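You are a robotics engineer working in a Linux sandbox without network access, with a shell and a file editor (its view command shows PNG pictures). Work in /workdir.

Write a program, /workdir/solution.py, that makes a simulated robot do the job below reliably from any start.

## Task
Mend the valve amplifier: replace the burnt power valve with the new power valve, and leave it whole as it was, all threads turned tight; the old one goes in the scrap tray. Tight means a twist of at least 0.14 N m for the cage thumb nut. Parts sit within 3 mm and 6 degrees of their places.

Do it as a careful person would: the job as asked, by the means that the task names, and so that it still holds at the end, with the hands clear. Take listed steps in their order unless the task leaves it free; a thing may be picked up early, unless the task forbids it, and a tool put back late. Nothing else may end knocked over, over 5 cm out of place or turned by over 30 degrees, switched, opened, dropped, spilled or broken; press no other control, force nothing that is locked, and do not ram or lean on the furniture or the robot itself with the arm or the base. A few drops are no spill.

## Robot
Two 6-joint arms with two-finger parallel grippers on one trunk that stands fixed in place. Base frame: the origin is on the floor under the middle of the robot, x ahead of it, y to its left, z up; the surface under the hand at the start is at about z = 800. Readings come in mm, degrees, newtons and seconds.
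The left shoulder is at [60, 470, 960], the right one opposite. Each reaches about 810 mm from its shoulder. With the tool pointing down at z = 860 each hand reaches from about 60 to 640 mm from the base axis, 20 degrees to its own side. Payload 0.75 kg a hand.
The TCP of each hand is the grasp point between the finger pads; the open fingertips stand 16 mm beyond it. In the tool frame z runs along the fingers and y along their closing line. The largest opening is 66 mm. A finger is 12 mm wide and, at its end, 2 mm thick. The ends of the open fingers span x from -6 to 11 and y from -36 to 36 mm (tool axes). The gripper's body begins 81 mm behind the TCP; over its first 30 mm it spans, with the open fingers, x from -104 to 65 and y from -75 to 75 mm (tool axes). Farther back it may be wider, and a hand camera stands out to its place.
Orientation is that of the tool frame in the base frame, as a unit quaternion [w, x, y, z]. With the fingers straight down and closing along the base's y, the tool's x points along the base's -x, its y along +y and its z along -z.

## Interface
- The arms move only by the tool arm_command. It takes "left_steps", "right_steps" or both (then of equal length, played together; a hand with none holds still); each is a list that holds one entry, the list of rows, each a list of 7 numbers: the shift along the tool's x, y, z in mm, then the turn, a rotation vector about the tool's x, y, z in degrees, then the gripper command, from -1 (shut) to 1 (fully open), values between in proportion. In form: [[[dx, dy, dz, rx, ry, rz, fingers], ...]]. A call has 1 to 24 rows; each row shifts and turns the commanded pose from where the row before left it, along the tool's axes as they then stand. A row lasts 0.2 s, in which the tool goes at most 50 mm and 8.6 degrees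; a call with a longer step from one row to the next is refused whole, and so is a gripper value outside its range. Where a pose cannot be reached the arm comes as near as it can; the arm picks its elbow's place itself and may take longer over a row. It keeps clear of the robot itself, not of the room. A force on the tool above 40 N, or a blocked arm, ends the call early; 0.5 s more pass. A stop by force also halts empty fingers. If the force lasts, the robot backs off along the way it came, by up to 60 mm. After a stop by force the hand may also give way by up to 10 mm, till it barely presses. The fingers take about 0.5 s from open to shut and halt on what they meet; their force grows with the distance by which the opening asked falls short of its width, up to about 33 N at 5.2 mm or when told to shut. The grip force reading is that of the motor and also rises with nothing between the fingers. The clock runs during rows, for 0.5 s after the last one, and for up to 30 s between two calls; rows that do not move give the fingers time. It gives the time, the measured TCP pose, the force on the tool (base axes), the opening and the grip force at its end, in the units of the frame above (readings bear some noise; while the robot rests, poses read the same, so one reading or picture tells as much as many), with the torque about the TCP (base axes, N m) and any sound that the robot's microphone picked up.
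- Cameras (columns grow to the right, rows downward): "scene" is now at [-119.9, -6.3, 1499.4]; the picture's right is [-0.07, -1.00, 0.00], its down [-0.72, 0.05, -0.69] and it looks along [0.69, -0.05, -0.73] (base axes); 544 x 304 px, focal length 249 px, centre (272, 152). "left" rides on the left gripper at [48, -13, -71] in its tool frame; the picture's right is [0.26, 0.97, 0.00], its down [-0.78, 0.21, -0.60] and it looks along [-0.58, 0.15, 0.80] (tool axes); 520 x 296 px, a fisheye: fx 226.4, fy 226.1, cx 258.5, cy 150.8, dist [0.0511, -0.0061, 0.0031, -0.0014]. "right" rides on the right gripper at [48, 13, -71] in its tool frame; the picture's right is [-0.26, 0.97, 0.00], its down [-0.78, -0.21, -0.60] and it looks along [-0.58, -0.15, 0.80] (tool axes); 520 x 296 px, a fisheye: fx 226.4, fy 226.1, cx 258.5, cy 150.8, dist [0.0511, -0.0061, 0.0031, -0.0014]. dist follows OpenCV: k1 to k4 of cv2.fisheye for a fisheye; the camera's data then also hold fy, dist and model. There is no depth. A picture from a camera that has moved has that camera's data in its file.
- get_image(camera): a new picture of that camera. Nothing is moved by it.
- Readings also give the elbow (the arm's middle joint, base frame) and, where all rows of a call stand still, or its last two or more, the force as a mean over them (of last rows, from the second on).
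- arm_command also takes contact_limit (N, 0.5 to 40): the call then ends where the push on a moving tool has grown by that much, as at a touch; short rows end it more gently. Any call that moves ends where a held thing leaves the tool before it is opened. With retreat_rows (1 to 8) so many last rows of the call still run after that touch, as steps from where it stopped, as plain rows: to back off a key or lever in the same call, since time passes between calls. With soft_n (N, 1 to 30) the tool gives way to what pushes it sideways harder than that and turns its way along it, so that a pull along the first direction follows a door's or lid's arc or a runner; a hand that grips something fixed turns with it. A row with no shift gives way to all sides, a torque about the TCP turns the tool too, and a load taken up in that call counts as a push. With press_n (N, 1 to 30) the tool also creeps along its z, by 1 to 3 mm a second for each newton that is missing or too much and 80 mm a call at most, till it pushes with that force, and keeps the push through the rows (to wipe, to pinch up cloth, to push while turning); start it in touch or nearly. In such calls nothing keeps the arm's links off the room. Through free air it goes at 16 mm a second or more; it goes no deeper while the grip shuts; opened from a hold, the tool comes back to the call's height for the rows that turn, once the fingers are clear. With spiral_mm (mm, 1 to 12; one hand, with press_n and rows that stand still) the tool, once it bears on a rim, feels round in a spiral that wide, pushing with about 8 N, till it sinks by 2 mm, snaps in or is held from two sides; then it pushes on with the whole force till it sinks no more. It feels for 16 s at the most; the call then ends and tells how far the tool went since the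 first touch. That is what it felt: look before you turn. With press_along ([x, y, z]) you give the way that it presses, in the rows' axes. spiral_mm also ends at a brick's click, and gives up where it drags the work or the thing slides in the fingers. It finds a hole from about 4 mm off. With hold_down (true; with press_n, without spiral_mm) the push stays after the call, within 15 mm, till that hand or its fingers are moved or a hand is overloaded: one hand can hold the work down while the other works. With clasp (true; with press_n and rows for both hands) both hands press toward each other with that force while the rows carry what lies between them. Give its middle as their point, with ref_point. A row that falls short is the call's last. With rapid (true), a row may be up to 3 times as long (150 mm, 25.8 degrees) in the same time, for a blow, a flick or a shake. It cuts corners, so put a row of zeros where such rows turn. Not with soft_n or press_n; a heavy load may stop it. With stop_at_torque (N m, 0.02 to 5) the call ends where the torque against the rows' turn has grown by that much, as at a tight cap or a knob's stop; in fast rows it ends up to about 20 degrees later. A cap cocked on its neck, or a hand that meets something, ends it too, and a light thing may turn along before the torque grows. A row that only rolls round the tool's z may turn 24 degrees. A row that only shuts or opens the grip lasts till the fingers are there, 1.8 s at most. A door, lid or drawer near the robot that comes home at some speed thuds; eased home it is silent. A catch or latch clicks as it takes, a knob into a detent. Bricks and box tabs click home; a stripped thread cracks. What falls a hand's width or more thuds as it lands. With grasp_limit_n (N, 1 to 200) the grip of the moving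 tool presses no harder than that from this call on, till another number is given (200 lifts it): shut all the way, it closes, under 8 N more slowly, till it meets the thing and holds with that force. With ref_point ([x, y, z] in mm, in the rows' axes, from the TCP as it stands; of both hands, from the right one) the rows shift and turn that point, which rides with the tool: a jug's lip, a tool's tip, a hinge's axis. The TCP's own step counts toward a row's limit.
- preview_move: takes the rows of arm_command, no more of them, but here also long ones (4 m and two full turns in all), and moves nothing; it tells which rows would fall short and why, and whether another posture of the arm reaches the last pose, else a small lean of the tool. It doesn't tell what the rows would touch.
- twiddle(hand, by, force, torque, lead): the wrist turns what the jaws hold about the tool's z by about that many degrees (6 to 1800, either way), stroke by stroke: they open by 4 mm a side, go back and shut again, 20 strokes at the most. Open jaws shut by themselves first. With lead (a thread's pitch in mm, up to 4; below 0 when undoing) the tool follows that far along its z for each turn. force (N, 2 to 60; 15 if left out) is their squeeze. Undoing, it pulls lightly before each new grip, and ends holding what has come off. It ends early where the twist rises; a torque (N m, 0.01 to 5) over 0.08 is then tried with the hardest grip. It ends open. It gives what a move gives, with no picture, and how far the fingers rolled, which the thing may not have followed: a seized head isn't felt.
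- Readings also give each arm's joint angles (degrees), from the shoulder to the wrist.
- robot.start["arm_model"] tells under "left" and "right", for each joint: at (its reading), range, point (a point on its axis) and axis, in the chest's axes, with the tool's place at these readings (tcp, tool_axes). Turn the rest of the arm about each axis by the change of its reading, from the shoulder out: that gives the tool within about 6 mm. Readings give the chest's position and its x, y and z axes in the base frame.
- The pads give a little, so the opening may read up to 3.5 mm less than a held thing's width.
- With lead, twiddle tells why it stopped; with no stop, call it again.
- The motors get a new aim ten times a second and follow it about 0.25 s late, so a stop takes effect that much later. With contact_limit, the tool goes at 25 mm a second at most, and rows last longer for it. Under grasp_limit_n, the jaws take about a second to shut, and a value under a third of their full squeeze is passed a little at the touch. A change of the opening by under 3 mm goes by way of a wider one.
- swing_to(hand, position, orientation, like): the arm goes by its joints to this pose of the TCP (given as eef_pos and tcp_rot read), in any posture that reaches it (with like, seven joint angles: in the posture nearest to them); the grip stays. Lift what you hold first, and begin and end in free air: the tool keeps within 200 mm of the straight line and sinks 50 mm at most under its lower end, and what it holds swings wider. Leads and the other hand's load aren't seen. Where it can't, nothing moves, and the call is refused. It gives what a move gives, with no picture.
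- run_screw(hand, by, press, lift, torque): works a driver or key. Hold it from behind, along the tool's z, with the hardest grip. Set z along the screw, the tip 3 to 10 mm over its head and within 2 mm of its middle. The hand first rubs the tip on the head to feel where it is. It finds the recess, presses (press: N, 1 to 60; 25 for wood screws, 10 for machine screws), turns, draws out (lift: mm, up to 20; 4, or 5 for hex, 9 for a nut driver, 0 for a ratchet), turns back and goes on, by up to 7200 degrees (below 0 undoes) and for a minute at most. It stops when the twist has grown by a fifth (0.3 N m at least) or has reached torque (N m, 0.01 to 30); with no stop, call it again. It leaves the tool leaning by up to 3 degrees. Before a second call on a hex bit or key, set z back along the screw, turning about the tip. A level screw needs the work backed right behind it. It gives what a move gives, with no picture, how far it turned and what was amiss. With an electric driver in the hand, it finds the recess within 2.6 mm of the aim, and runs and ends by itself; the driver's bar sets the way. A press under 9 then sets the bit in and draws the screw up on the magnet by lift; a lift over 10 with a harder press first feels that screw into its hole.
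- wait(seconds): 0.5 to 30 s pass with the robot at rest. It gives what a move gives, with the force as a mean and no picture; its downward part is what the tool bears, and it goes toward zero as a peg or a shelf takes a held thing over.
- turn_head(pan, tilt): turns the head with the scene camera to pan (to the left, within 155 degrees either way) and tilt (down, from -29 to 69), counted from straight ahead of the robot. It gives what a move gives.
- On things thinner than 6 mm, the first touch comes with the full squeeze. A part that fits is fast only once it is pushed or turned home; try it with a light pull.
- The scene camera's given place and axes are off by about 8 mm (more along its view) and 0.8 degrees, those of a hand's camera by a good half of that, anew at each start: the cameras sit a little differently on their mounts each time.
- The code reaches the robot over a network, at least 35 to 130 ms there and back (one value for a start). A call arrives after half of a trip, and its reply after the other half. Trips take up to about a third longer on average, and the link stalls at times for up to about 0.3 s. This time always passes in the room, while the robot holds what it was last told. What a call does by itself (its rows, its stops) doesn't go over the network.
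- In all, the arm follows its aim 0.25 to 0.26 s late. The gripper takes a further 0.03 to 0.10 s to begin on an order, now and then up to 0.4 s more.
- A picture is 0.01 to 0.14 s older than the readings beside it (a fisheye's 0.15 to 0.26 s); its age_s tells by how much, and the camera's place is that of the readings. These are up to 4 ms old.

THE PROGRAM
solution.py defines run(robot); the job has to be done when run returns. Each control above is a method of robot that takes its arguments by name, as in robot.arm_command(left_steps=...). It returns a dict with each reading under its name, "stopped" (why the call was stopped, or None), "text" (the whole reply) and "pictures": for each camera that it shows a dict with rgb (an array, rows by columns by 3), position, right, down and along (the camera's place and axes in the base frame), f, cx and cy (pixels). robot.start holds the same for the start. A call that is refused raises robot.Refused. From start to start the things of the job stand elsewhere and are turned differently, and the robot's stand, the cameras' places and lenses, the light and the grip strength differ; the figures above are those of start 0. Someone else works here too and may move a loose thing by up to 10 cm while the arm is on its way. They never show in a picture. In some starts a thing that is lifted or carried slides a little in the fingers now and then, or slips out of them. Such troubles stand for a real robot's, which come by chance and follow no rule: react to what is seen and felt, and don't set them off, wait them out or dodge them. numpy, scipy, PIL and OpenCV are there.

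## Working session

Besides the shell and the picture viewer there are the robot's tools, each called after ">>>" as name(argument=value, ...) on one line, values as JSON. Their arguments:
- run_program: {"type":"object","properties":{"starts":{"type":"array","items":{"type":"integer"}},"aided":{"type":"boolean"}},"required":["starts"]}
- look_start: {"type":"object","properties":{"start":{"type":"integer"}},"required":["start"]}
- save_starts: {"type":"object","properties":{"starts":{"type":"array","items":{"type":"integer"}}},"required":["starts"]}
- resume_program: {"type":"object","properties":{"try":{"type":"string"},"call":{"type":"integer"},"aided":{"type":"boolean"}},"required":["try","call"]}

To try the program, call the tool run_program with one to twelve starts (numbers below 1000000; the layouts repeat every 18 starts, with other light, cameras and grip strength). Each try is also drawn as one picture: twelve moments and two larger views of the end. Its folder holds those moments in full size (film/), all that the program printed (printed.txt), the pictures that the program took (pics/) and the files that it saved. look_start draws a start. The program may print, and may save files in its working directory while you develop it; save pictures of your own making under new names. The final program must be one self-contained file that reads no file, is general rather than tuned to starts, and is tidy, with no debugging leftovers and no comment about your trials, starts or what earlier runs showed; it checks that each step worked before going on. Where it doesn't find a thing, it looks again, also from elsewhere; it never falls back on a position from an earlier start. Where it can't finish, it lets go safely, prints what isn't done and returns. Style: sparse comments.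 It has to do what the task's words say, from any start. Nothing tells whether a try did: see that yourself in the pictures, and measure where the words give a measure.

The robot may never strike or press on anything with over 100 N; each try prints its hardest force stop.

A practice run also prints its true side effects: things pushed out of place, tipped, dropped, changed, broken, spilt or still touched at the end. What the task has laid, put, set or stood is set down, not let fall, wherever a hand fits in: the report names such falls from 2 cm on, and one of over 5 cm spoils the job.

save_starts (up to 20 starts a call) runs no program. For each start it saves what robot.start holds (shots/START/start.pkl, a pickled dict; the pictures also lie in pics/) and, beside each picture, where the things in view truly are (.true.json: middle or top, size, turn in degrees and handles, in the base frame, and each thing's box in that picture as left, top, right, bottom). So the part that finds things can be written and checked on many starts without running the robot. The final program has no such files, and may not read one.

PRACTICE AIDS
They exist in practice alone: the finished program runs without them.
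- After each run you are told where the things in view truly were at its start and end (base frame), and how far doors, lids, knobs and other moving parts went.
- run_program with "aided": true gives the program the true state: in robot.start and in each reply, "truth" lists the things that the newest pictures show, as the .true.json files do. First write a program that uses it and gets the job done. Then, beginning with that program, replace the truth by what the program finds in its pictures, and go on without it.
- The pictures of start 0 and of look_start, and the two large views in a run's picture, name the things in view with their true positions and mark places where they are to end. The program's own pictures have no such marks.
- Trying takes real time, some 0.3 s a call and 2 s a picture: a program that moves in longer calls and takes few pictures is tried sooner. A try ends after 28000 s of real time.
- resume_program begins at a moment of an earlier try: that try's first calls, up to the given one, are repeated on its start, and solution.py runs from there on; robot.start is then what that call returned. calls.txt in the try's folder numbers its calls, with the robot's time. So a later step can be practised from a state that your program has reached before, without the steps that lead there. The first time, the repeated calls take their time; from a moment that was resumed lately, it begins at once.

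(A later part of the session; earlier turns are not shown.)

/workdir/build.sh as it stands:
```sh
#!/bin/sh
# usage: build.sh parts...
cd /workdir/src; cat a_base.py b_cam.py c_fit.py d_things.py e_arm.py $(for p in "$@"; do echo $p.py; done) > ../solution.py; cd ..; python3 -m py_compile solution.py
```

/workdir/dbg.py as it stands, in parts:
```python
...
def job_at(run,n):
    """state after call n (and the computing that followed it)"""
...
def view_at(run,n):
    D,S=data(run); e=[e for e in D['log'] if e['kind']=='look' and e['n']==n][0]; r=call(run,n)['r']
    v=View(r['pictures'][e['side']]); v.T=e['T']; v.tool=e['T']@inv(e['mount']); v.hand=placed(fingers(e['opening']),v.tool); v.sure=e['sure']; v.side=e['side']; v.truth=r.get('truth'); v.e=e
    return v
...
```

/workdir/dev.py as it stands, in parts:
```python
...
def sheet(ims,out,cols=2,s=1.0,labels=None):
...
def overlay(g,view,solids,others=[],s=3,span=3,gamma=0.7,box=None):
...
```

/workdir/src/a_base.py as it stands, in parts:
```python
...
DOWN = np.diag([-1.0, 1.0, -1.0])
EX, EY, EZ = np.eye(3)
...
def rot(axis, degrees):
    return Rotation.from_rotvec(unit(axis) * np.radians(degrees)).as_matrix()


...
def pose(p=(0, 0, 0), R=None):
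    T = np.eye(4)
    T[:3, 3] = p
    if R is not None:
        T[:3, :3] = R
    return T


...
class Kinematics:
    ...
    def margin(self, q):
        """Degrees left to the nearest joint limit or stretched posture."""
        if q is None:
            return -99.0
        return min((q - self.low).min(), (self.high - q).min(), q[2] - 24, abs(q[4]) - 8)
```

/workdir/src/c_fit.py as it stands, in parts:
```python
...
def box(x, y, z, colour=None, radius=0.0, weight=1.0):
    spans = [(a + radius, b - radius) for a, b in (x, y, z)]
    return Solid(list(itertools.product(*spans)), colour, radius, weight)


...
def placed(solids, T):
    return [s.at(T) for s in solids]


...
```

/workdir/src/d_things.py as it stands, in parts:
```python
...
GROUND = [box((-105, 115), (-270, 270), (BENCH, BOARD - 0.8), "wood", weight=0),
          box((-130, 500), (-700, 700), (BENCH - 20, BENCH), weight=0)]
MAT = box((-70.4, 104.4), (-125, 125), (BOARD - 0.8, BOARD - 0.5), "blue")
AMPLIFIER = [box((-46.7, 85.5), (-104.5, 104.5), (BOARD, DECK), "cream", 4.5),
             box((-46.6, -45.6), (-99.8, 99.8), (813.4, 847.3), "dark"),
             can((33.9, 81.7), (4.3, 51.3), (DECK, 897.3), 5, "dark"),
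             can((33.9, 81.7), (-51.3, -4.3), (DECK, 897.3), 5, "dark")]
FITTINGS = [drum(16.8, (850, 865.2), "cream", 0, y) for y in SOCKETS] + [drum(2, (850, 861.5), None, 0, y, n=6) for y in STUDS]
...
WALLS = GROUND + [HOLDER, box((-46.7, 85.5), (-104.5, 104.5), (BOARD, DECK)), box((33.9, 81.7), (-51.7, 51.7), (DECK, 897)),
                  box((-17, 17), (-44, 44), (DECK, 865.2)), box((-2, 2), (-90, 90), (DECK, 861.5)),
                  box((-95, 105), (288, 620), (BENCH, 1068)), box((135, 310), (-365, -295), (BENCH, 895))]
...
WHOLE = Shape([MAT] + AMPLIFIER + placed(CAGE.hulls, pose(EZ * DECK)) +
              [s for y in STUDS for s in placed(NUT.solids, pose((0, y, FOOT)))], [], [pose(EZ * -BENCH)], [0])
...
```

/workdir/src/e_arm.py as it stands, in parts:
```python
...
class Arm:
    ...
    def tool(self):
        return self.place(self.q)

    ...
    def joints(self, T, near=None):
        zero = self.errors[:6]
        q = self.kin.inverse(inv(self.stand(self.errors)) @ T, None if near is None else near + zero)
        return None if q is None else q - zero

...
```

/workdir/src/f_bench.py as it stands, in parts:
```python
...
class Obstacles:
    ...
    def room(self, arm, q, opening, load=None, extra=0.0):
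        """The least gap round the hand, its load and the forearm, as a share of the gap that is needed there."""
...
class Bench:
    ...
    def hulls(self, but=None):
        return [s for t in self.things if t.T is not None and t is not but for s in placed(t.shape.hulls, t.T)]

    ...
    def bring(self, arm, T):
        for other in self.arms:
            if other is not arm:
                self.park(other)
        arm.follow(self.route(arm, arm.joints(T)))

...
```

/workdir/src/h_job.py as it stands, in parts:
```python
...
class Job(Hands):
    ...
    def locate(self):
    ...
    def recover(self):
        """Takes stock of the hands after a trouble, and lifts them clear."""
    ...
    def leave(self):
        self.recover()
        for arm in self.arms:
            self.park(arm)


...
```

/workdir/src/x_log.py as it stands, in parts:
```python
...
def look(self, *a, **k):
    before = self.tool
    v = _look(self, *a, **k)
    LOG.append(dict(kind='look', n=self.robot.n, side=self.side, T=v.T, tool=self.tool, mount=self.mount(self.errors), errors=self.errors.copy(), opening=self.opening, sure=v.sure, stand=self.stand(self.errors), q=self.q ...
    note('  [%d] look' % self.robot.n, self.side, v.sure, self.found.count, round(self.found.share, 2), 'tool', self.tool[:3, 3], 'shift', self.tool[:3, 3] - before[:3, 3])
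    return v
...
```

View /workdir/tmp/a.png

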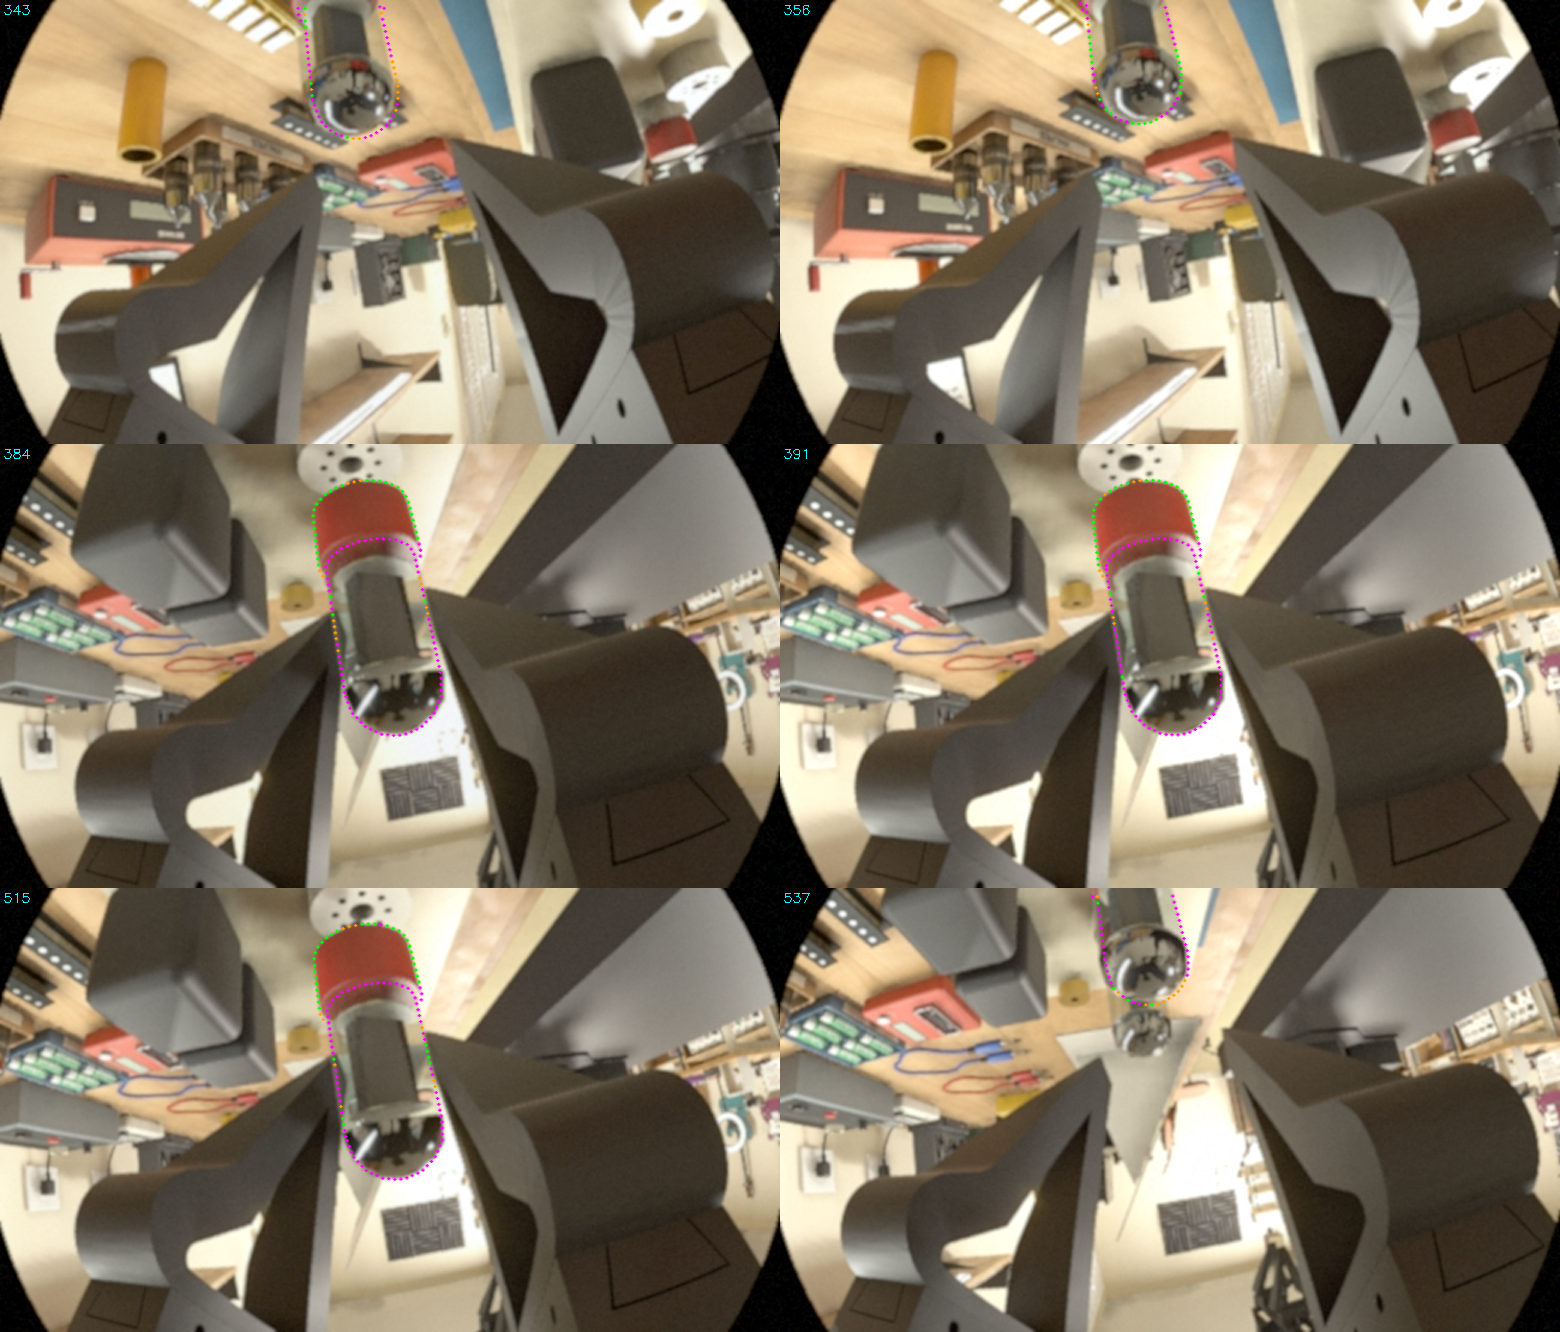

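```bash
cd /workdir && python3 - <<'EOF'
from dbg import *
run='017_start6'
ns=[265,287,312,318,374,384,486,515]
ims=[]
for n in ns:
    j=job_at(run,n); v=view_at(run,n)
    held=[s for t in j.things if t.arm for s in placed(t.shape.hulls,v.tool@t.held)]
    ims.append(overlay(G,v,AMPLIFIER,GROUND+[MAT]+FITTINGS+j.hulls()+v.hand+held,1.5))
sheet(ims,'a.png',2,1,ns)
EOF
cut -c1-200 runs/017_start0/notes.txt | grep -v ' look ' | sed -n '/step 5/,$p' | head -40; cut -c1-200 runs/017_start1/notes.txt | grep -v ' look ' | sed -n '/step 4/,$p' | grep -v centre_on | head -48
```

```text
== [268] t=598 step 5 lift the cage off
  [268] plan(cage) -> (2.41 right T[ 0.   -2.86 82.35]/[-110.4 -110.4  -29.6] T[ -0.    0.  852.3]/[0. 0. 0.]) T=T[  0.    0.  852.3]/[0. 0. 0.]
  [273] check(cage right) -> None T=T[ -0.33  -0.62 850.77]/[-0.   0.1  0.1]
  [275] check(cage right) -> None T=T[  0.01  -0.95 850.47]/[ 0.1  0.  -0.1]
  [282] check(cage right) -> None T=T[ -0.21  -1.29 850.54]/[ 0.3  0.1 -0.1]
  [294] close(cage right) -> None held=T[ 0.   -2.86 82.35]/[-110.4 -110.4  -29.6] F [ 1.7  1.4 -0.6] o 51.1
  [297] check_held(cage) -> None held=T[ 0.04 -3.28 80.76]/[-110.7 -110.2  -29.6] F [-1.8 -3.7 -4.3] o 51.1
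  [301] check_held(cage) -> None held=T[-0.02 -3.11 81.01]/[-110.7 -110.2  -29.6] F [-0.4  0.3 -1.8] o 51.1
  [304] check_held(cage) -> None held=T[-0.01 -3.08 81.04]/[-110.6 -110.2  -29.7] F [ 0.5  0.  -3.1] o 51.1
  [308] lower(cage 4.00) -> -2.16 held=T[-0.01 -3.08 81.04]/[-110.6 -110.2  -29.7] F [-1.8 -2.   7. ] o 51.1
  [309] put(cage 0.00) -> right T=T[   2.21 -437.59  797.84]/[  0.6   0.1 -89.9]
  [311] check(cage right) -> None T=T[   3.12 -437.21  797.73]/[  0.4   0.4 -89.9]
== [311] t=668 step 6 tell which valve is burnt
== [316] t=681 step 7 put the burnt valve in the tray
  [318] check(scrap tray left) -> None T=T[  -1.6  -221.94  806.45]/[  0.   -0.1 119.9]
  [318] plan(burnt valve) -> (1.57 right T[-3.75  0.   53.73]/[  0. 118.   0.] T[  0.  -27.  854.3]/[ 0.  0. 15.]) T=T[  0.  -27.  854.3]/[0. 0. 0.]
  [323] check !! Trouble('the burnt valve is not where it was')
  [325] recover() -> None
== [325] t=701 step 7 put the burnt valve in the tray
  [328] check !! Trouble('the scrap tray is not where it was')
  [330] recover() -> None
== [330] t=709 step 7 put the burnt valve in the tray
  [333] STOPPED stopped in row 7 (right hand): the force on the tool passed its limit at 47 N (the readings are from after the stop); the commanded pose is now the measured one
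  [333] confirm !! Trouble('the right hand was stopped: stopped in row 7 (right hand): the force on the tool passed its limit at 47 N (the readings are from after the stop); the commanded pose is now 
  [333] find !! Trouble('the right hand was stopped: stopped in row 7 (right hand): the force on the tool passed its limit at 47 N (the readings are from after the stop); the commanded pose is now the
  [336] recover() -> None
== [336] t=717 step 7 put the burnt valve in the tray
  [339] STOPPED stopped in row 7 (right hand): the force on the tool passed its limit at 44 N (the readings are from after the stop); the commanded pose is now the measured one
  [339] confirm !! Trouble('the right hand was stopped: stopped in row 7 (right hand): the force on the tool passed its limit at 44 N (the readings are from after the stop); the commanded pose is now 
  [339] find !! Trouble('the right hand was stopped: stopped in row 7 (right hand): the force on the tool passed its limit at 44 N (the readings are from after the stop); the commanded pose is now the
  [342] recover() -> None
== [342] t=725 step 7 put the burnt valve in the tray
  [345] STOPPED stopped in row 8 (right hand): the force on the tool passed its limit at 44 N (the readings are from after the stop); the commanded pose is now the measured one
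  [345] confirm !! Trouble('the right hand was stopped: stopped in row 8 (right hand): the force on the tool passed its limit at 44 N (the readings are from after the stop); the commanded pose is now 
  [345] find !! Trouble('the right hand was stopped: stopped in row 8 (right hand): the force on the tool passed its limit at 44 N (the readings are from after the stop); the commanded pose is now the
  [348] recover() -> None
== [348] t=733 step 7 put the burnt valve in the tray
  [351] STOPPED stopped in row 8 (right hand): the force on the tool passed its limit at 46 N (the readings are from after the stop); the commanded pose is now the measured one
  [351] confirm !! Trouble('the right hand was stopped: stopped in row 8 (right hand): the force on the tool passed its limit at 46 N (the readings are from after the stop); the commanded pose is now 
  [351] find !! Trouble('the right hand was stopped: stopped in row 8 (right hand): the force on the tool passed its limit at 46 N (the readings are from after the stop); the commanded pose is now the
== [143] t=331 step 4 take a thumb nut off
  [143] plan(thumb nut) -> (1.61 left T[ 0.   0.  21.6]/[  0. 180.   0.] T[  0.   88.  856.3]/[  0.   0. -90.]) T=T[  0.   88.  856.3]/[  0.   0. -90.]
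  [147] check(thumb nut left) -> None T=T[ -0.29  87.93 856.09]/[ -0.  -0. -90.]
  [149] check(thumb nut left) -> None T=T[ -0.1   88.   855.95]/[ -0.  -0. -90.]
  [151] check(thumb nut left) -> None T=T[ -0.12  87.96 855.84]/[ -0.  -0. -90.]
  [223] comes_off(thumb nut left) -> False T=T[ -0.18  87.86 860.42]/[  0.  -0. -90.] F [ 1.4 -1.3 -0.5] o 27.4
  [231] close(thumb nut left) -> None held=T[ 0.   0.  21.6]/[  0. 180.   0.] F [ 1.  -0.7 -2.1] o 20.8
  [232] comes_off(thumb nut left) -> True held=T[ 0.   0.  21.6]/[  0. 180.   0.] F [ 0.2  0.3 -1.5] o 20.8
  [233] check_held(thumb nut) -> None held=T[-0.61  0.07 21.24]/[   0.  -179.9    0. ] F [ 0.2  0.3 -1.5] o 20.8
  [233] put !! Trouble("the thumb nut can't be put there as it is held")
  [235] recover() -> None
== [235] t=549 step 4 take a thumb nut off
  [236] check_held(thumb nut) -> None held=T[-0.72  0.19 21.3 ]/[ -0.1 179.8  -0.1] F [ 0.2 -1.1 -0.6] o 20.8
  [236] put !! Trouble("the thumb nut can't be put there as it is held")
  [238] recover() -> None
== [238] t=552 step 4 take a thumb nut off
  [239] check_held(thumb nut) -> None held=T[-0.76  0.11 21.55]/[   0.1 -180.     0.1] F [-0.7 -0.4 -1.4] o 20.8
  [241] check_held(thumb nut) -> None held=T[-0.72  0.15 21.62]/[   0.  -179.9    0.2] F [-0.5  0.4 -0.5] o 20.8
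  [244] check_held(thumb nut) -> None held=T[-0.74  0.16 21.38]/[ -0.  179.7  -0.2] F [ 1.4 -0.4  0. ] o 20.8
  [248] lower(thumb nut 4.00) -> -1.18 held=T[-0.74  0.16 21.38]/[ -0.  179.7  -0.2] F [ 1.2 -0.4  9. ] o 20.8
  [249] put(thumb nut 0.00) -> left T=T[ 58.54  87.61 851.12]/[  0.1  -0.2 -89.9]
== [250] t=568 step 5 lift the cage off
  [250] plan(cage) -> (2.38 left T[ 0.   3.3 84. ]/[ 127.3 -127.3   -0. ] T[  0.    0.  852.3]/[0. 0. 0.]) T=T[  0.    0.  852.3]/[0. 0. 0.]
  [254] check(cage left) -> None T=T[ -0.65   0.04 851.37]/[-0.1  0.1 -0.1]
  [256] check(cage left) -> None T=T[ -0.63   0.06 851.45]/[-0.1  0.1 -0.1]
  [260] check(cage left) -> None T=T[ -0.8    0.35 851.31]/[ 0.   0.1 -0.1]
  [263] close(cage left) -> None held=T[ 0.   3.3 84. ]/[ 127.3 -127.3   -0. ] F [ 0.7  0.  -0.4] o 51.1
  [266] check_held(cage) -> None held=T[ 0.01  3.41 83.66]/[ 127.3 -127.2   -0.7] F [-1.3  1.2 -3.2] o 51.1
  [268] check_held(cage) -> None held=T[ 0.04  5.24 83.7 ]/[ 127.3 -126.8   -0.2] F [ 2.  -1.  -0.5] o 51.1
  [270] check_held(cage) -> None held=T[-0.01  5.06 83.64]/[ 127.4 -126.7   -0.1] F [-1.2  0.2 -2. ] o 51.1
  [274] lower(cage 4.00) -> -1.76 held=T[-0.01  5.06 83.64]/[ 127.4 -126.7   -0.1] F [-4.3  0.7 10.2] o 51.1
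  [275] put(cage 0.00) -> left T=T[  5.39 178.92 807.24]/[ -0.   -0.2 -90.2]
  [277] check(cage left) -> None T=T[  5.95 178.97 807.24]/[ -0.3   0.  -90. ]
== [277] t=611 step 6 tell which valve is burnt
== [279] t=615 step 7 put the burnt valve in the tray
  [281] check(scrap tray left) -> None T=T[ -37.87 -200.21  807.26]/[-0.   0.1 88.8]
  [281] plan(burnt valve) -> (1.68 right T[-3.75  0.   53.73]/[  0. 118.   0.] T[  0.  -27.  854.3]/[ 0. -0. 30.]) T=T[  0.  -27.  854.3]/[0. 0. 0.]
  [286] check !! Trouble('the burnt valve is not where it was')
  [288] recover() -> None
== [288] t=634 step 7 put the burnt valve in the tray
  [291] check(scrap tray right) -> None T=T[ -36.51 -200.61  806.39]/[ 0.1  0.1 88.7]
  [299] confirm(burnt valve) -> True T=T[  2.15 -27.48 852.63]/[0. 0. 0.]
  [299] find(burnt valve) -> None T=T[  2.15 -27.48 852.63]/[0. 0. 0.]
  [299] plan(burnt valve) -> (1.68 right T[-3.75  0.   53.73]/[  0. 118.   0.] T[  2.15 -27.48 852.63]/[ 0.  0. 30.]) T=T[  2.15 -27.48 852.63]/[0. 0. 0.]
  [304] check !! Trouble('the burnt valve is not where it was')
  [306] recover() -> None
== [306] t=676 step 7 put the burnt valve in the tray
  [309] check(scrap tray right) -> None T=T[ -36.86 -199.6   806.17]/[ 0.1  0.1 88.6]
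```

View /workdir/tmp/a.png

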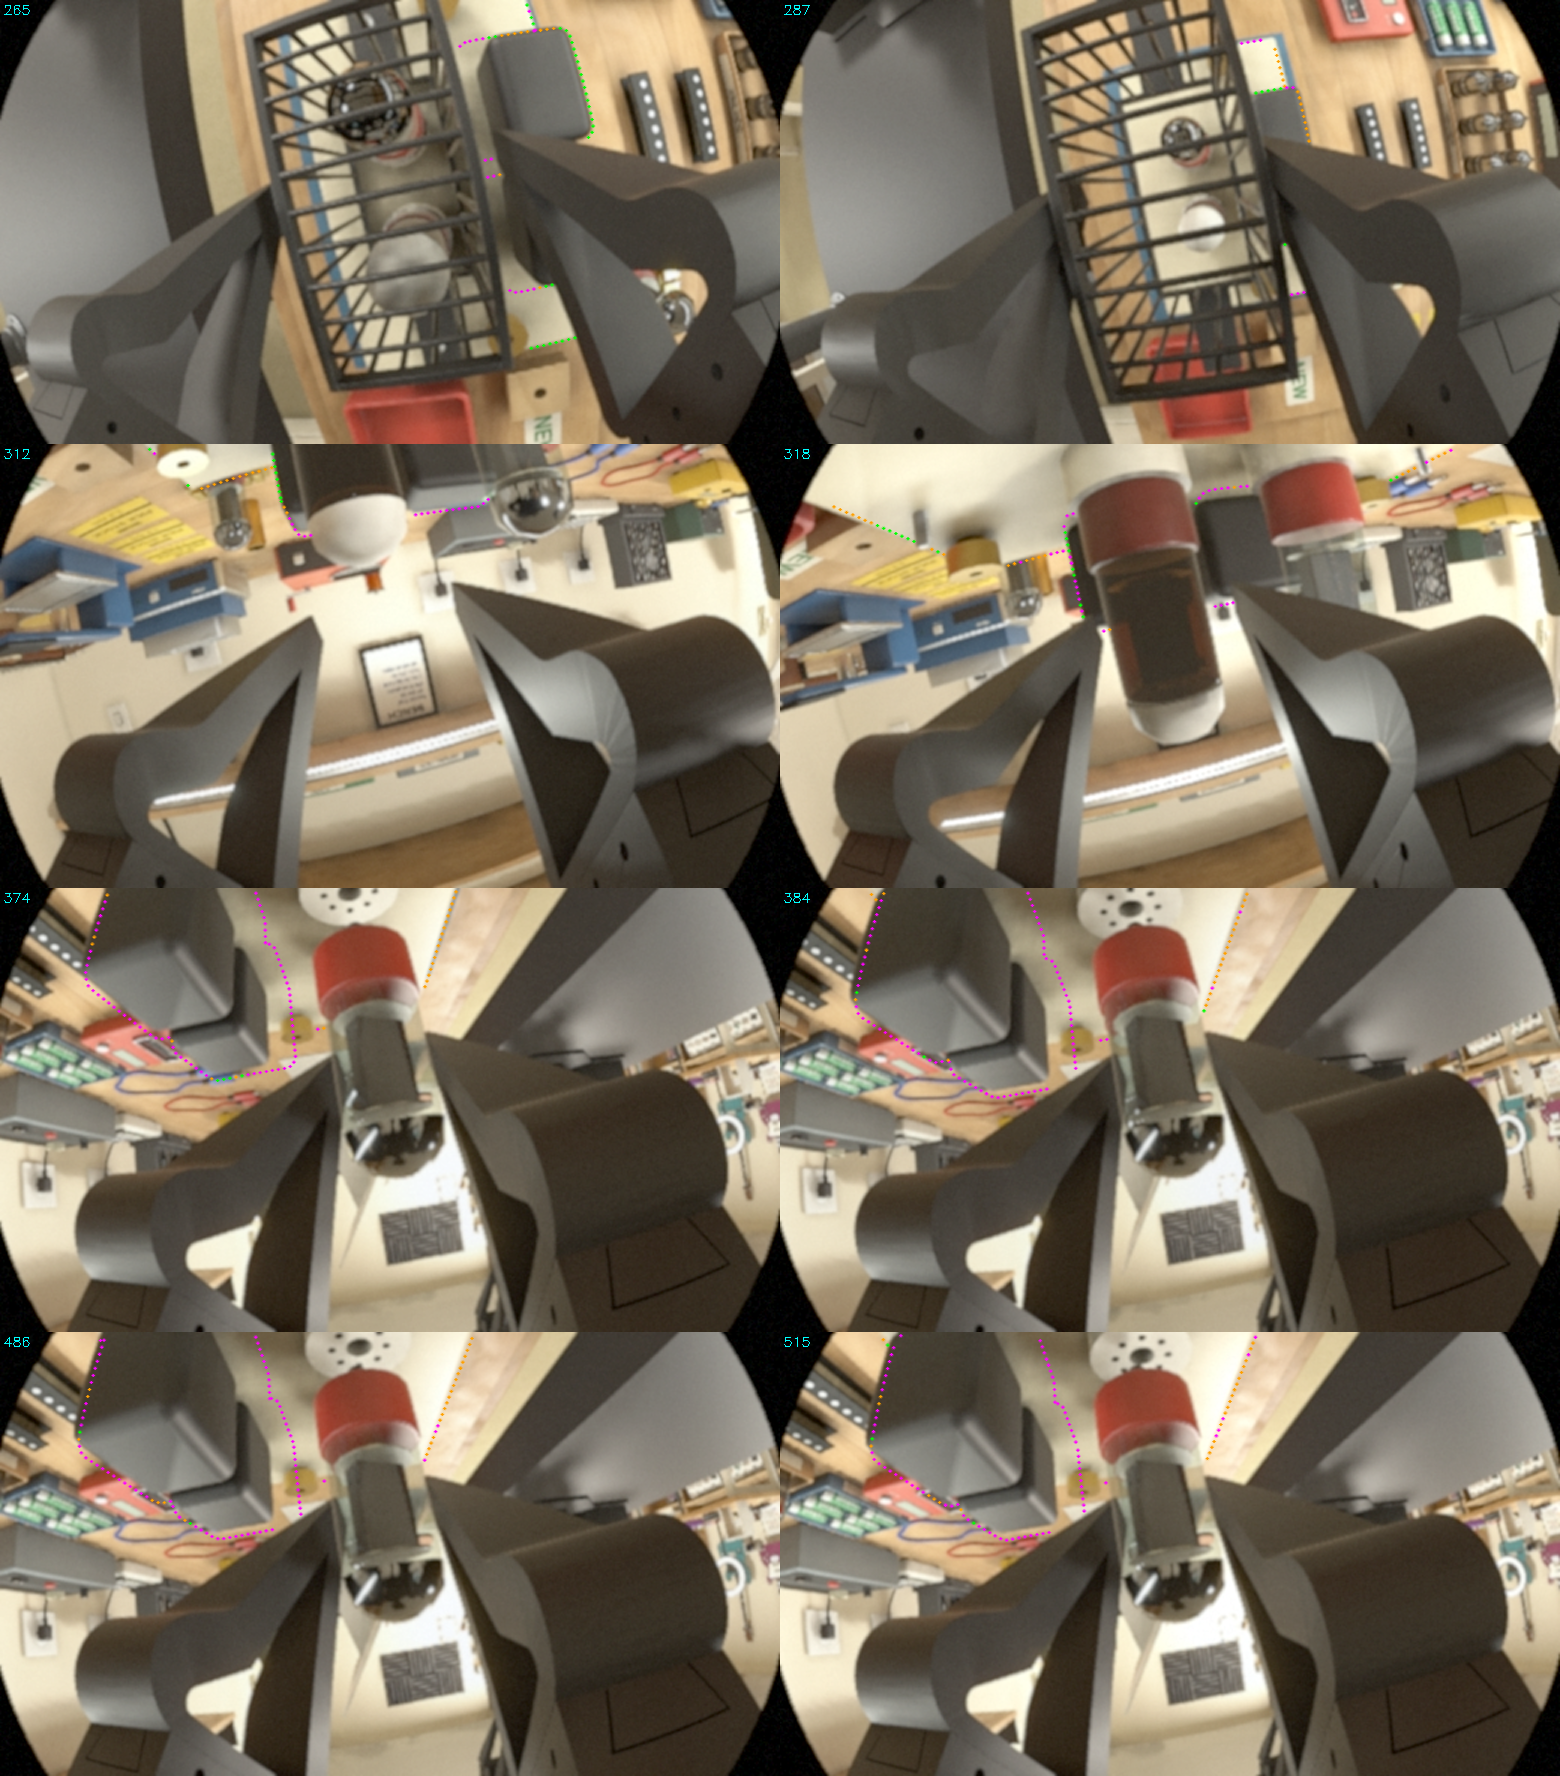

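```bash
cd /workdir && cat > src/x_survey2.py <<'EOF'


def run(robot):
    j = Job(robot); j.locate(); rng = np.random.default_rng(1)
    j.things = [t for t in j.things if t.T is not None]
    obstacles = Obstacles(WALLS + j.hulls() + [box((-130, 400), (-400, 400), (800, 890))])
    for arm in j.arms:
        options = []
        while len(options) < 60:
            R = rot(EZ, rng.uniform(0, 360)) @ rot(EY, rng.uniform(0, 80)) @ rot(EZ, rng.uniform(0, 360)) @ DOWN
            along = R @ arm.nominal_mount[:3, 2]
            T = pose(np.array((15, 0, 870)) - rng.uniform(210, 290) * along - R @ arm.nominal_mount[:3, 3], R)
            q = arm.joints(T)
            if along[2] < -0.35 and arm.kin.margin(q) > 6 and obstacles.room(arm, q, 66, None, 15) > 1:
                options.append((q, T))
        while options:
            k = int(np.argmin([np.abs(q - arm.q).sum() for q, T in options])); q, T = options.pop(k)
            try:
                j.bring(arm, T)
            except Trouble:
                j.recover(); continue
            arm.cov[:6, :6] += np.eye(6) * 0.1
            arm.look(WHOLE.solids, GROUND)
    j.leave()
EOF
./build.sh f_bench g_hands h_job x_survey2 x_log
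```

```text
(no output)
```

>>> run_program(starts=[0,2,3,17])

```text
start 0: the program ran to its end; ended at 421 s after 270 calls; force stops 0; side effects: none; picture: runs/018_start0/film.png
truly, at the start (base frame, mm): valve cage middle [355.0, 80.0, 900.0], turned -90.0 degrees; power valve middle [355.0, 107.0, 895.0], turned -90.0 degrees; power valve middle [490.0, -143.0, 839.0], turned 159.0 degrees; cage thumb nut middle [355.0, 168.0, 864.0], turned -90.0 degrees; cage thumb nut middle [355.0, -8.0, 864.0], turned -90.0 degrees; burnt power valve middle [355.0, 53.0, 895.0], turned -90.0 degrees; scrap tray top [352.0, -142.0, 813.0], turned 121.0 degrees; valve amplifier middle [375.0, 80.0, 854.0], turned -90.0 degrees; amplifier service board middle [360.0, 80.0, 812.0], turned -90.0 degrees; scrap tray middle [352.0, -142.0, 821.0], turned 121.0 degrees; pickup bobbin middle [525.0, 90.0, 807.0], turned -87.0 degrees; cell tester middle [550.0, 230.0, 814.0], turned -90.0 degrees; pickup bobbin middle [575.0, 90.0, 807.0], turned -88.0 degrees; guitar bridge middle [530.0, -25.0, 806.0], turned -90.0 degrees; jack plug middle [518.0, 350.0, 807.0], turned -90.0 degrees; pick punch lever middle [553.0, -250.0, 880.0], turned to -0.0 degrees (shut 0.0, open 10.0)
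truly, at the end (base frame, mm): valve cage middle [355.0, 80.0, 900.0], turned -90.0 degrees; power valve middle [355.0, 107.0, 895.0], turned -90.0 degrees; power valve middle [490.0, -143.0, 839.0], turned 159.0 degrees; cage thumb nut middle [355.0, 168.0, 864.0], turned -90.0 degrees; cage thumb nut middle [355.0, -8.0, 864.0], turned -90.0 degrees; burnt power valve middle [355.0, 53.0, 895.0], turned -90.0 degrees; scrap tray top [352.0, -142.0, 813.0], turned 121.0 degrees; amplifier leaflet middle [360.0, 581.0, 933.0], turned -92.0 degrees; scrap tray middle [352.0, -142.0, 821.0], turned 121.0 degrees; pick punch lever middle [553.0, -250.0, 880.0], turned to -0.0 degrees (shut 0.0, open 10.0); valve amplifier middle [375.0, 80.0, 854.0], turned -90.0 degrees; jack plug middle [518.0, 390.0, 807.0], turned -90.0 degrees; jack plug middle [518.0, 350.0, 807.0], turned -90.0 degrees
truly, parts that move: pick punch lever turns from 0 (shut) to 10 (open) degrees: -0 at the start, -0 to -0 on the way, -0 at the end; cell tester test button slides from 0 (shut) to 3 (open) mm: -0 at the start, -0 to -0 on the way, -0 at the end

start 2: the program ran to its end; ended at 403 s after 268 calls; force stops 0; side effects: none; picture: runs/018_start2/film.png
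truly, at the start (base frame, mm): valve cage middle [355.0, 30.0, 900.0], turned -90.0 degrees; power valve middle [355.0, 57.0, 895.0], turned -90.0 degrees; power valve middle [411.0, -200.0, 823.0], turned 170.0 degrees; cage thumb nut middle [355.0, 118.0, 864.0], turned -90.0 degrees; cage thumb nut middle [355.0, -58.0, 864.0], turned -90.0 degrees; burnt power valve middle [355.0, 3.0, 895.0], turned -90.0 degrees; scrap tray top [320.0, -170.0, 813.0], turned -90.0 degrees; valve amplifier middle [375.0, 30.0, 854.0], turned -90.0 degrees; scrap tray middle [320.0, -170.0, 821.0], turned -90.0 degrees; amplifier service board middle [360.0, 30.0, 812.0], turned -90.0 degrees; pick punch lever middle [553.0, -300.0, 880.0], turned to -0.0 degrees (shut 0.0, open 10.0); plastic card middle [540.0, -190.0, 801.0], turned -89.0 degrees; guitar bridge middle [530.0, -75.0, 806.0], turned -90.0 degrees; pickup bobbin middle [525.0, 40.0, 807.0], turned -87.0 degrees; cell tester middle [550.0, 180.0, 814.0], turned -90.0 degrees; brass slide middle [600.0, -75.0, 825.0], turned -90.0 degrees
truly, at the end (base frame, mm): valve cage middle [355.0, 30.0, 900.0], turned -90.0 degrees; power valve middle [355.0, 57.0, 895.0], turned -90.0 degrees; power valve middle [411.0, -200.0, 823.0], turned 170.0 degrees; cage thumb nut middle [355.0, 118.0, 864.0], turned -90.0 degrees; cage thumb nut middle [355.0, -58.0, 864.0], turned -90.0 degrees; burnt power valve middle [355.0, 3.0, 895.0], turned -90.0 degrees; scrap tray top [320.0, -170.0, 813.0], turned -90.0 degrees; amplifier leaflet middle [365.0, 559.0, 933.0], turned -91.0 degrees; scrap tray middle [320.0, -170.0, 821.0], turned -90.0 degrees; pick punch lever middle [553.0, -300.0, 880.0], turned to -0.0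 degrees (shut 0.0, open 10.0)
truly, parts that move: pick punch lever turns from 0 (shut) to 10 (open) degrees: -0 at the start, -0 to -0 on the way, -0 at the end; cell tester test button slides from 0 (shut) to 3 (open) mm: -0 at the start, -0 to -0 on the way, -0 at the end

start 3: the program ran to its end; ended at 13 s after 16 calls; force stops 0; side effects: none; picture: runs/018_start3/film.png
truly, at the start (base frame, mm): valve cage middle [405.0, 130.0, 900.0], turned -90.0 degrees; power valve middle [405.0, 157.0, 895.0], turned -90.0 degrees; power valve middle [325.0, 37.0, 824.0], turned -171.0 degrees; cage thumb nut middle [405.0, 218.0, 864.0], turned -90.0 degrees; cage thumb nut middle [405.0, 42.0, 864.0], turned -90.0 degrees; burnt power valve middle [405.0, 103.0, 895.0], turned -90.0 degrees; scrap tray top [370.0, -70.0, 813.0], turned -90.0 degrees; valve amplifier middle [425.0, 130.0, 854.0], turned -90.0 degrees; scrap tray middle [370.0, -70.0, 821.0], turned -90.0 degrees; amplifier service board middle [410.0, 130.0, 812.0], turned -90.0 degrees; pickup bobbin middle [575.0, 140.0, 807.0], turned -87.0 degrees; cell tester middle [600.0, 280.0, 814.0], turned -90.0 degrees; pickup bobbin middle [625.0, 140.0, 807.0], turned -88.0 degrees; jack plug middle [568.0, 400.0, 807.0], turned -90.0 degrees; guitar bridge middle [580.0, 25.0, 806.0], turned -90.0 degrees; pick punch lever middle [603.0, -200.0, 880.0], turned to -0.0 degrees (shut 0.0, open 10.0)
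truly, at the end (base frame, mm): valve cage middle [405.0, 130.0, 900.0], turned -90.0 degrees; power valve middle [405.0, 157.0, 895.0], turned -90.0 degrees; power valve middle [325.0, 37.0, 824.0], turned -171.0 degrees; cage thumb nut middle [405.0, 218.0, 864.0], turned -90.0 degrees; cage thumb nut middle [405.0, 42.0, 864.0], turned -90.0 degrees; burnt power valve middle [405.0, 103.0, 895.0], turned -90.0 degrees; scrap tray top [370.0, -70.0, 813.0], turned -90.0 degrees; amplifier leaflet middle [417.0, 642.0, 933.0], turned -92.0 degrees; valve amplifier middle [425.0, 130.0, 854.0], turned -90.0 degrees; amplifier service board middle [410.0, 130.0, 812.0], turned -90.0 degrees; scrap tray middle [370.0, -70.0, 821.0], turned -90.0 degrees
truly, parts that move: pick punch lever turns from 0 (shut) to 10 (open) degrees: -0 at the start, -0 to -0 on the way, -0 at the end
Traceback (most recent call last):
  File "solution.py", line 1445, in run
    _run(p)
    ~~~~^^^
  File "solution.py", line 1326, in run
    j = Job(robot); j.locate(); rng = np.random.default_rng(1)
                    ~~~~~~~~^^
  File "solution.py", line 1127, in locate
    raise Lost("the amplifier is not in sight")
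<run_path>.Lost: the amplifier is not in sight

start 17: the program ran to its end; ended at 449 s after 270 calls; force stops 0; side effects: none; picture: runs/018_start17/film.png
truly, at the start (base frame, mm): valve cage middle [355.0, -20.0, 900.0], turned -90.0 degrees; power valve middle [355.0, 7.0, 895.0], turned -90.0 degrees; power valve middle [460.0, -193.0, 824.0], turned -19.0 degrees; cage thumb nut middle [355.0, 68.0, 864.0], turned -90.0 degrees; cage thumb nut middle [355.0, -108.0, 864.0], turned -90.0 degrees; burnt power valve middle [355.0, -47.0, 895.0], turned -90.0 degrees; scrap tray top [321.0, -205.0, 813.0], turned 97.0 degrees; valve amplifier middle [375.0, -20.0, 854.0], turned -90.0 degrees; amplifier service board middle [360.0, -20.0, 812.0], turned -90.0 degrees; scrap tray middle [321.0, -205.0, 821.0], turned 97.0 degrees; pickup bobbin middle [525.0, -10.0, 807.0], turned -87.0 degrees; cell tester middle [550.0, 130.0, 814.0], turned -90.0 degrees; guitar bridge middle [530.0, -125.0, 806.0], turned -90.0 degrees; pick punch lever middle [553.0, -350.0, 880.0], turned to -0.0 degrees (shut 0.0, open 10.0); pickup bobbin middle [575.0, -10.0, 807.0], turned -88.0 degrees; plastic card middle [540.0, -240.0, 801.0], turned -89.0 degrees
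truly, at the end (base frame, mm): valve cage middle [355.0, -20.0, 900.0], turned -90.0 degrees; power valve middle [355.0, 7.0, 895.0], turned -90.0 degrees; power valve middle [460.0, -193.0, 824.0], turned -19.0 degrees; cage thumb nut middle [355.0, 68.0, 864.0], turned -90.0 degrees; cage thumb nut middle [355.0, -108.0, 864.0], turned -90.0 degrees; burnt power valve middle [355.0, -47.0, 895.0], turned -90.0 degrees; scrap tray top [321.0, -205.0, 813.0], turned 97.0 degrees; amplifier leaflet middle [355.0, 493.0, 933.0], turned -90.0 degrees; scrap tray middle [321.0, -205.0, 821.0], turned 97.0 degrees; pick punch lever middle [553.0, -350.0, 880.0], turned to -0.0 degrees (shut 0.0, open 10.0); jack plug middle [518.0, 385.0, 807.0], turned -90.0 degrees; jack plug middle [518.0, 425.0, 807.0], turned -90.0 degrees
truly, parts that move: pick punch lever turns from 0 (shut) to 10 (open) degrees: -0 at the start, -0 to -0 on the way, -0 at the end; cell tester test button slides from 0 (shut) to 3 (open) mm: -0 at the start, -0 to -0 on the way, -0 at the end
```

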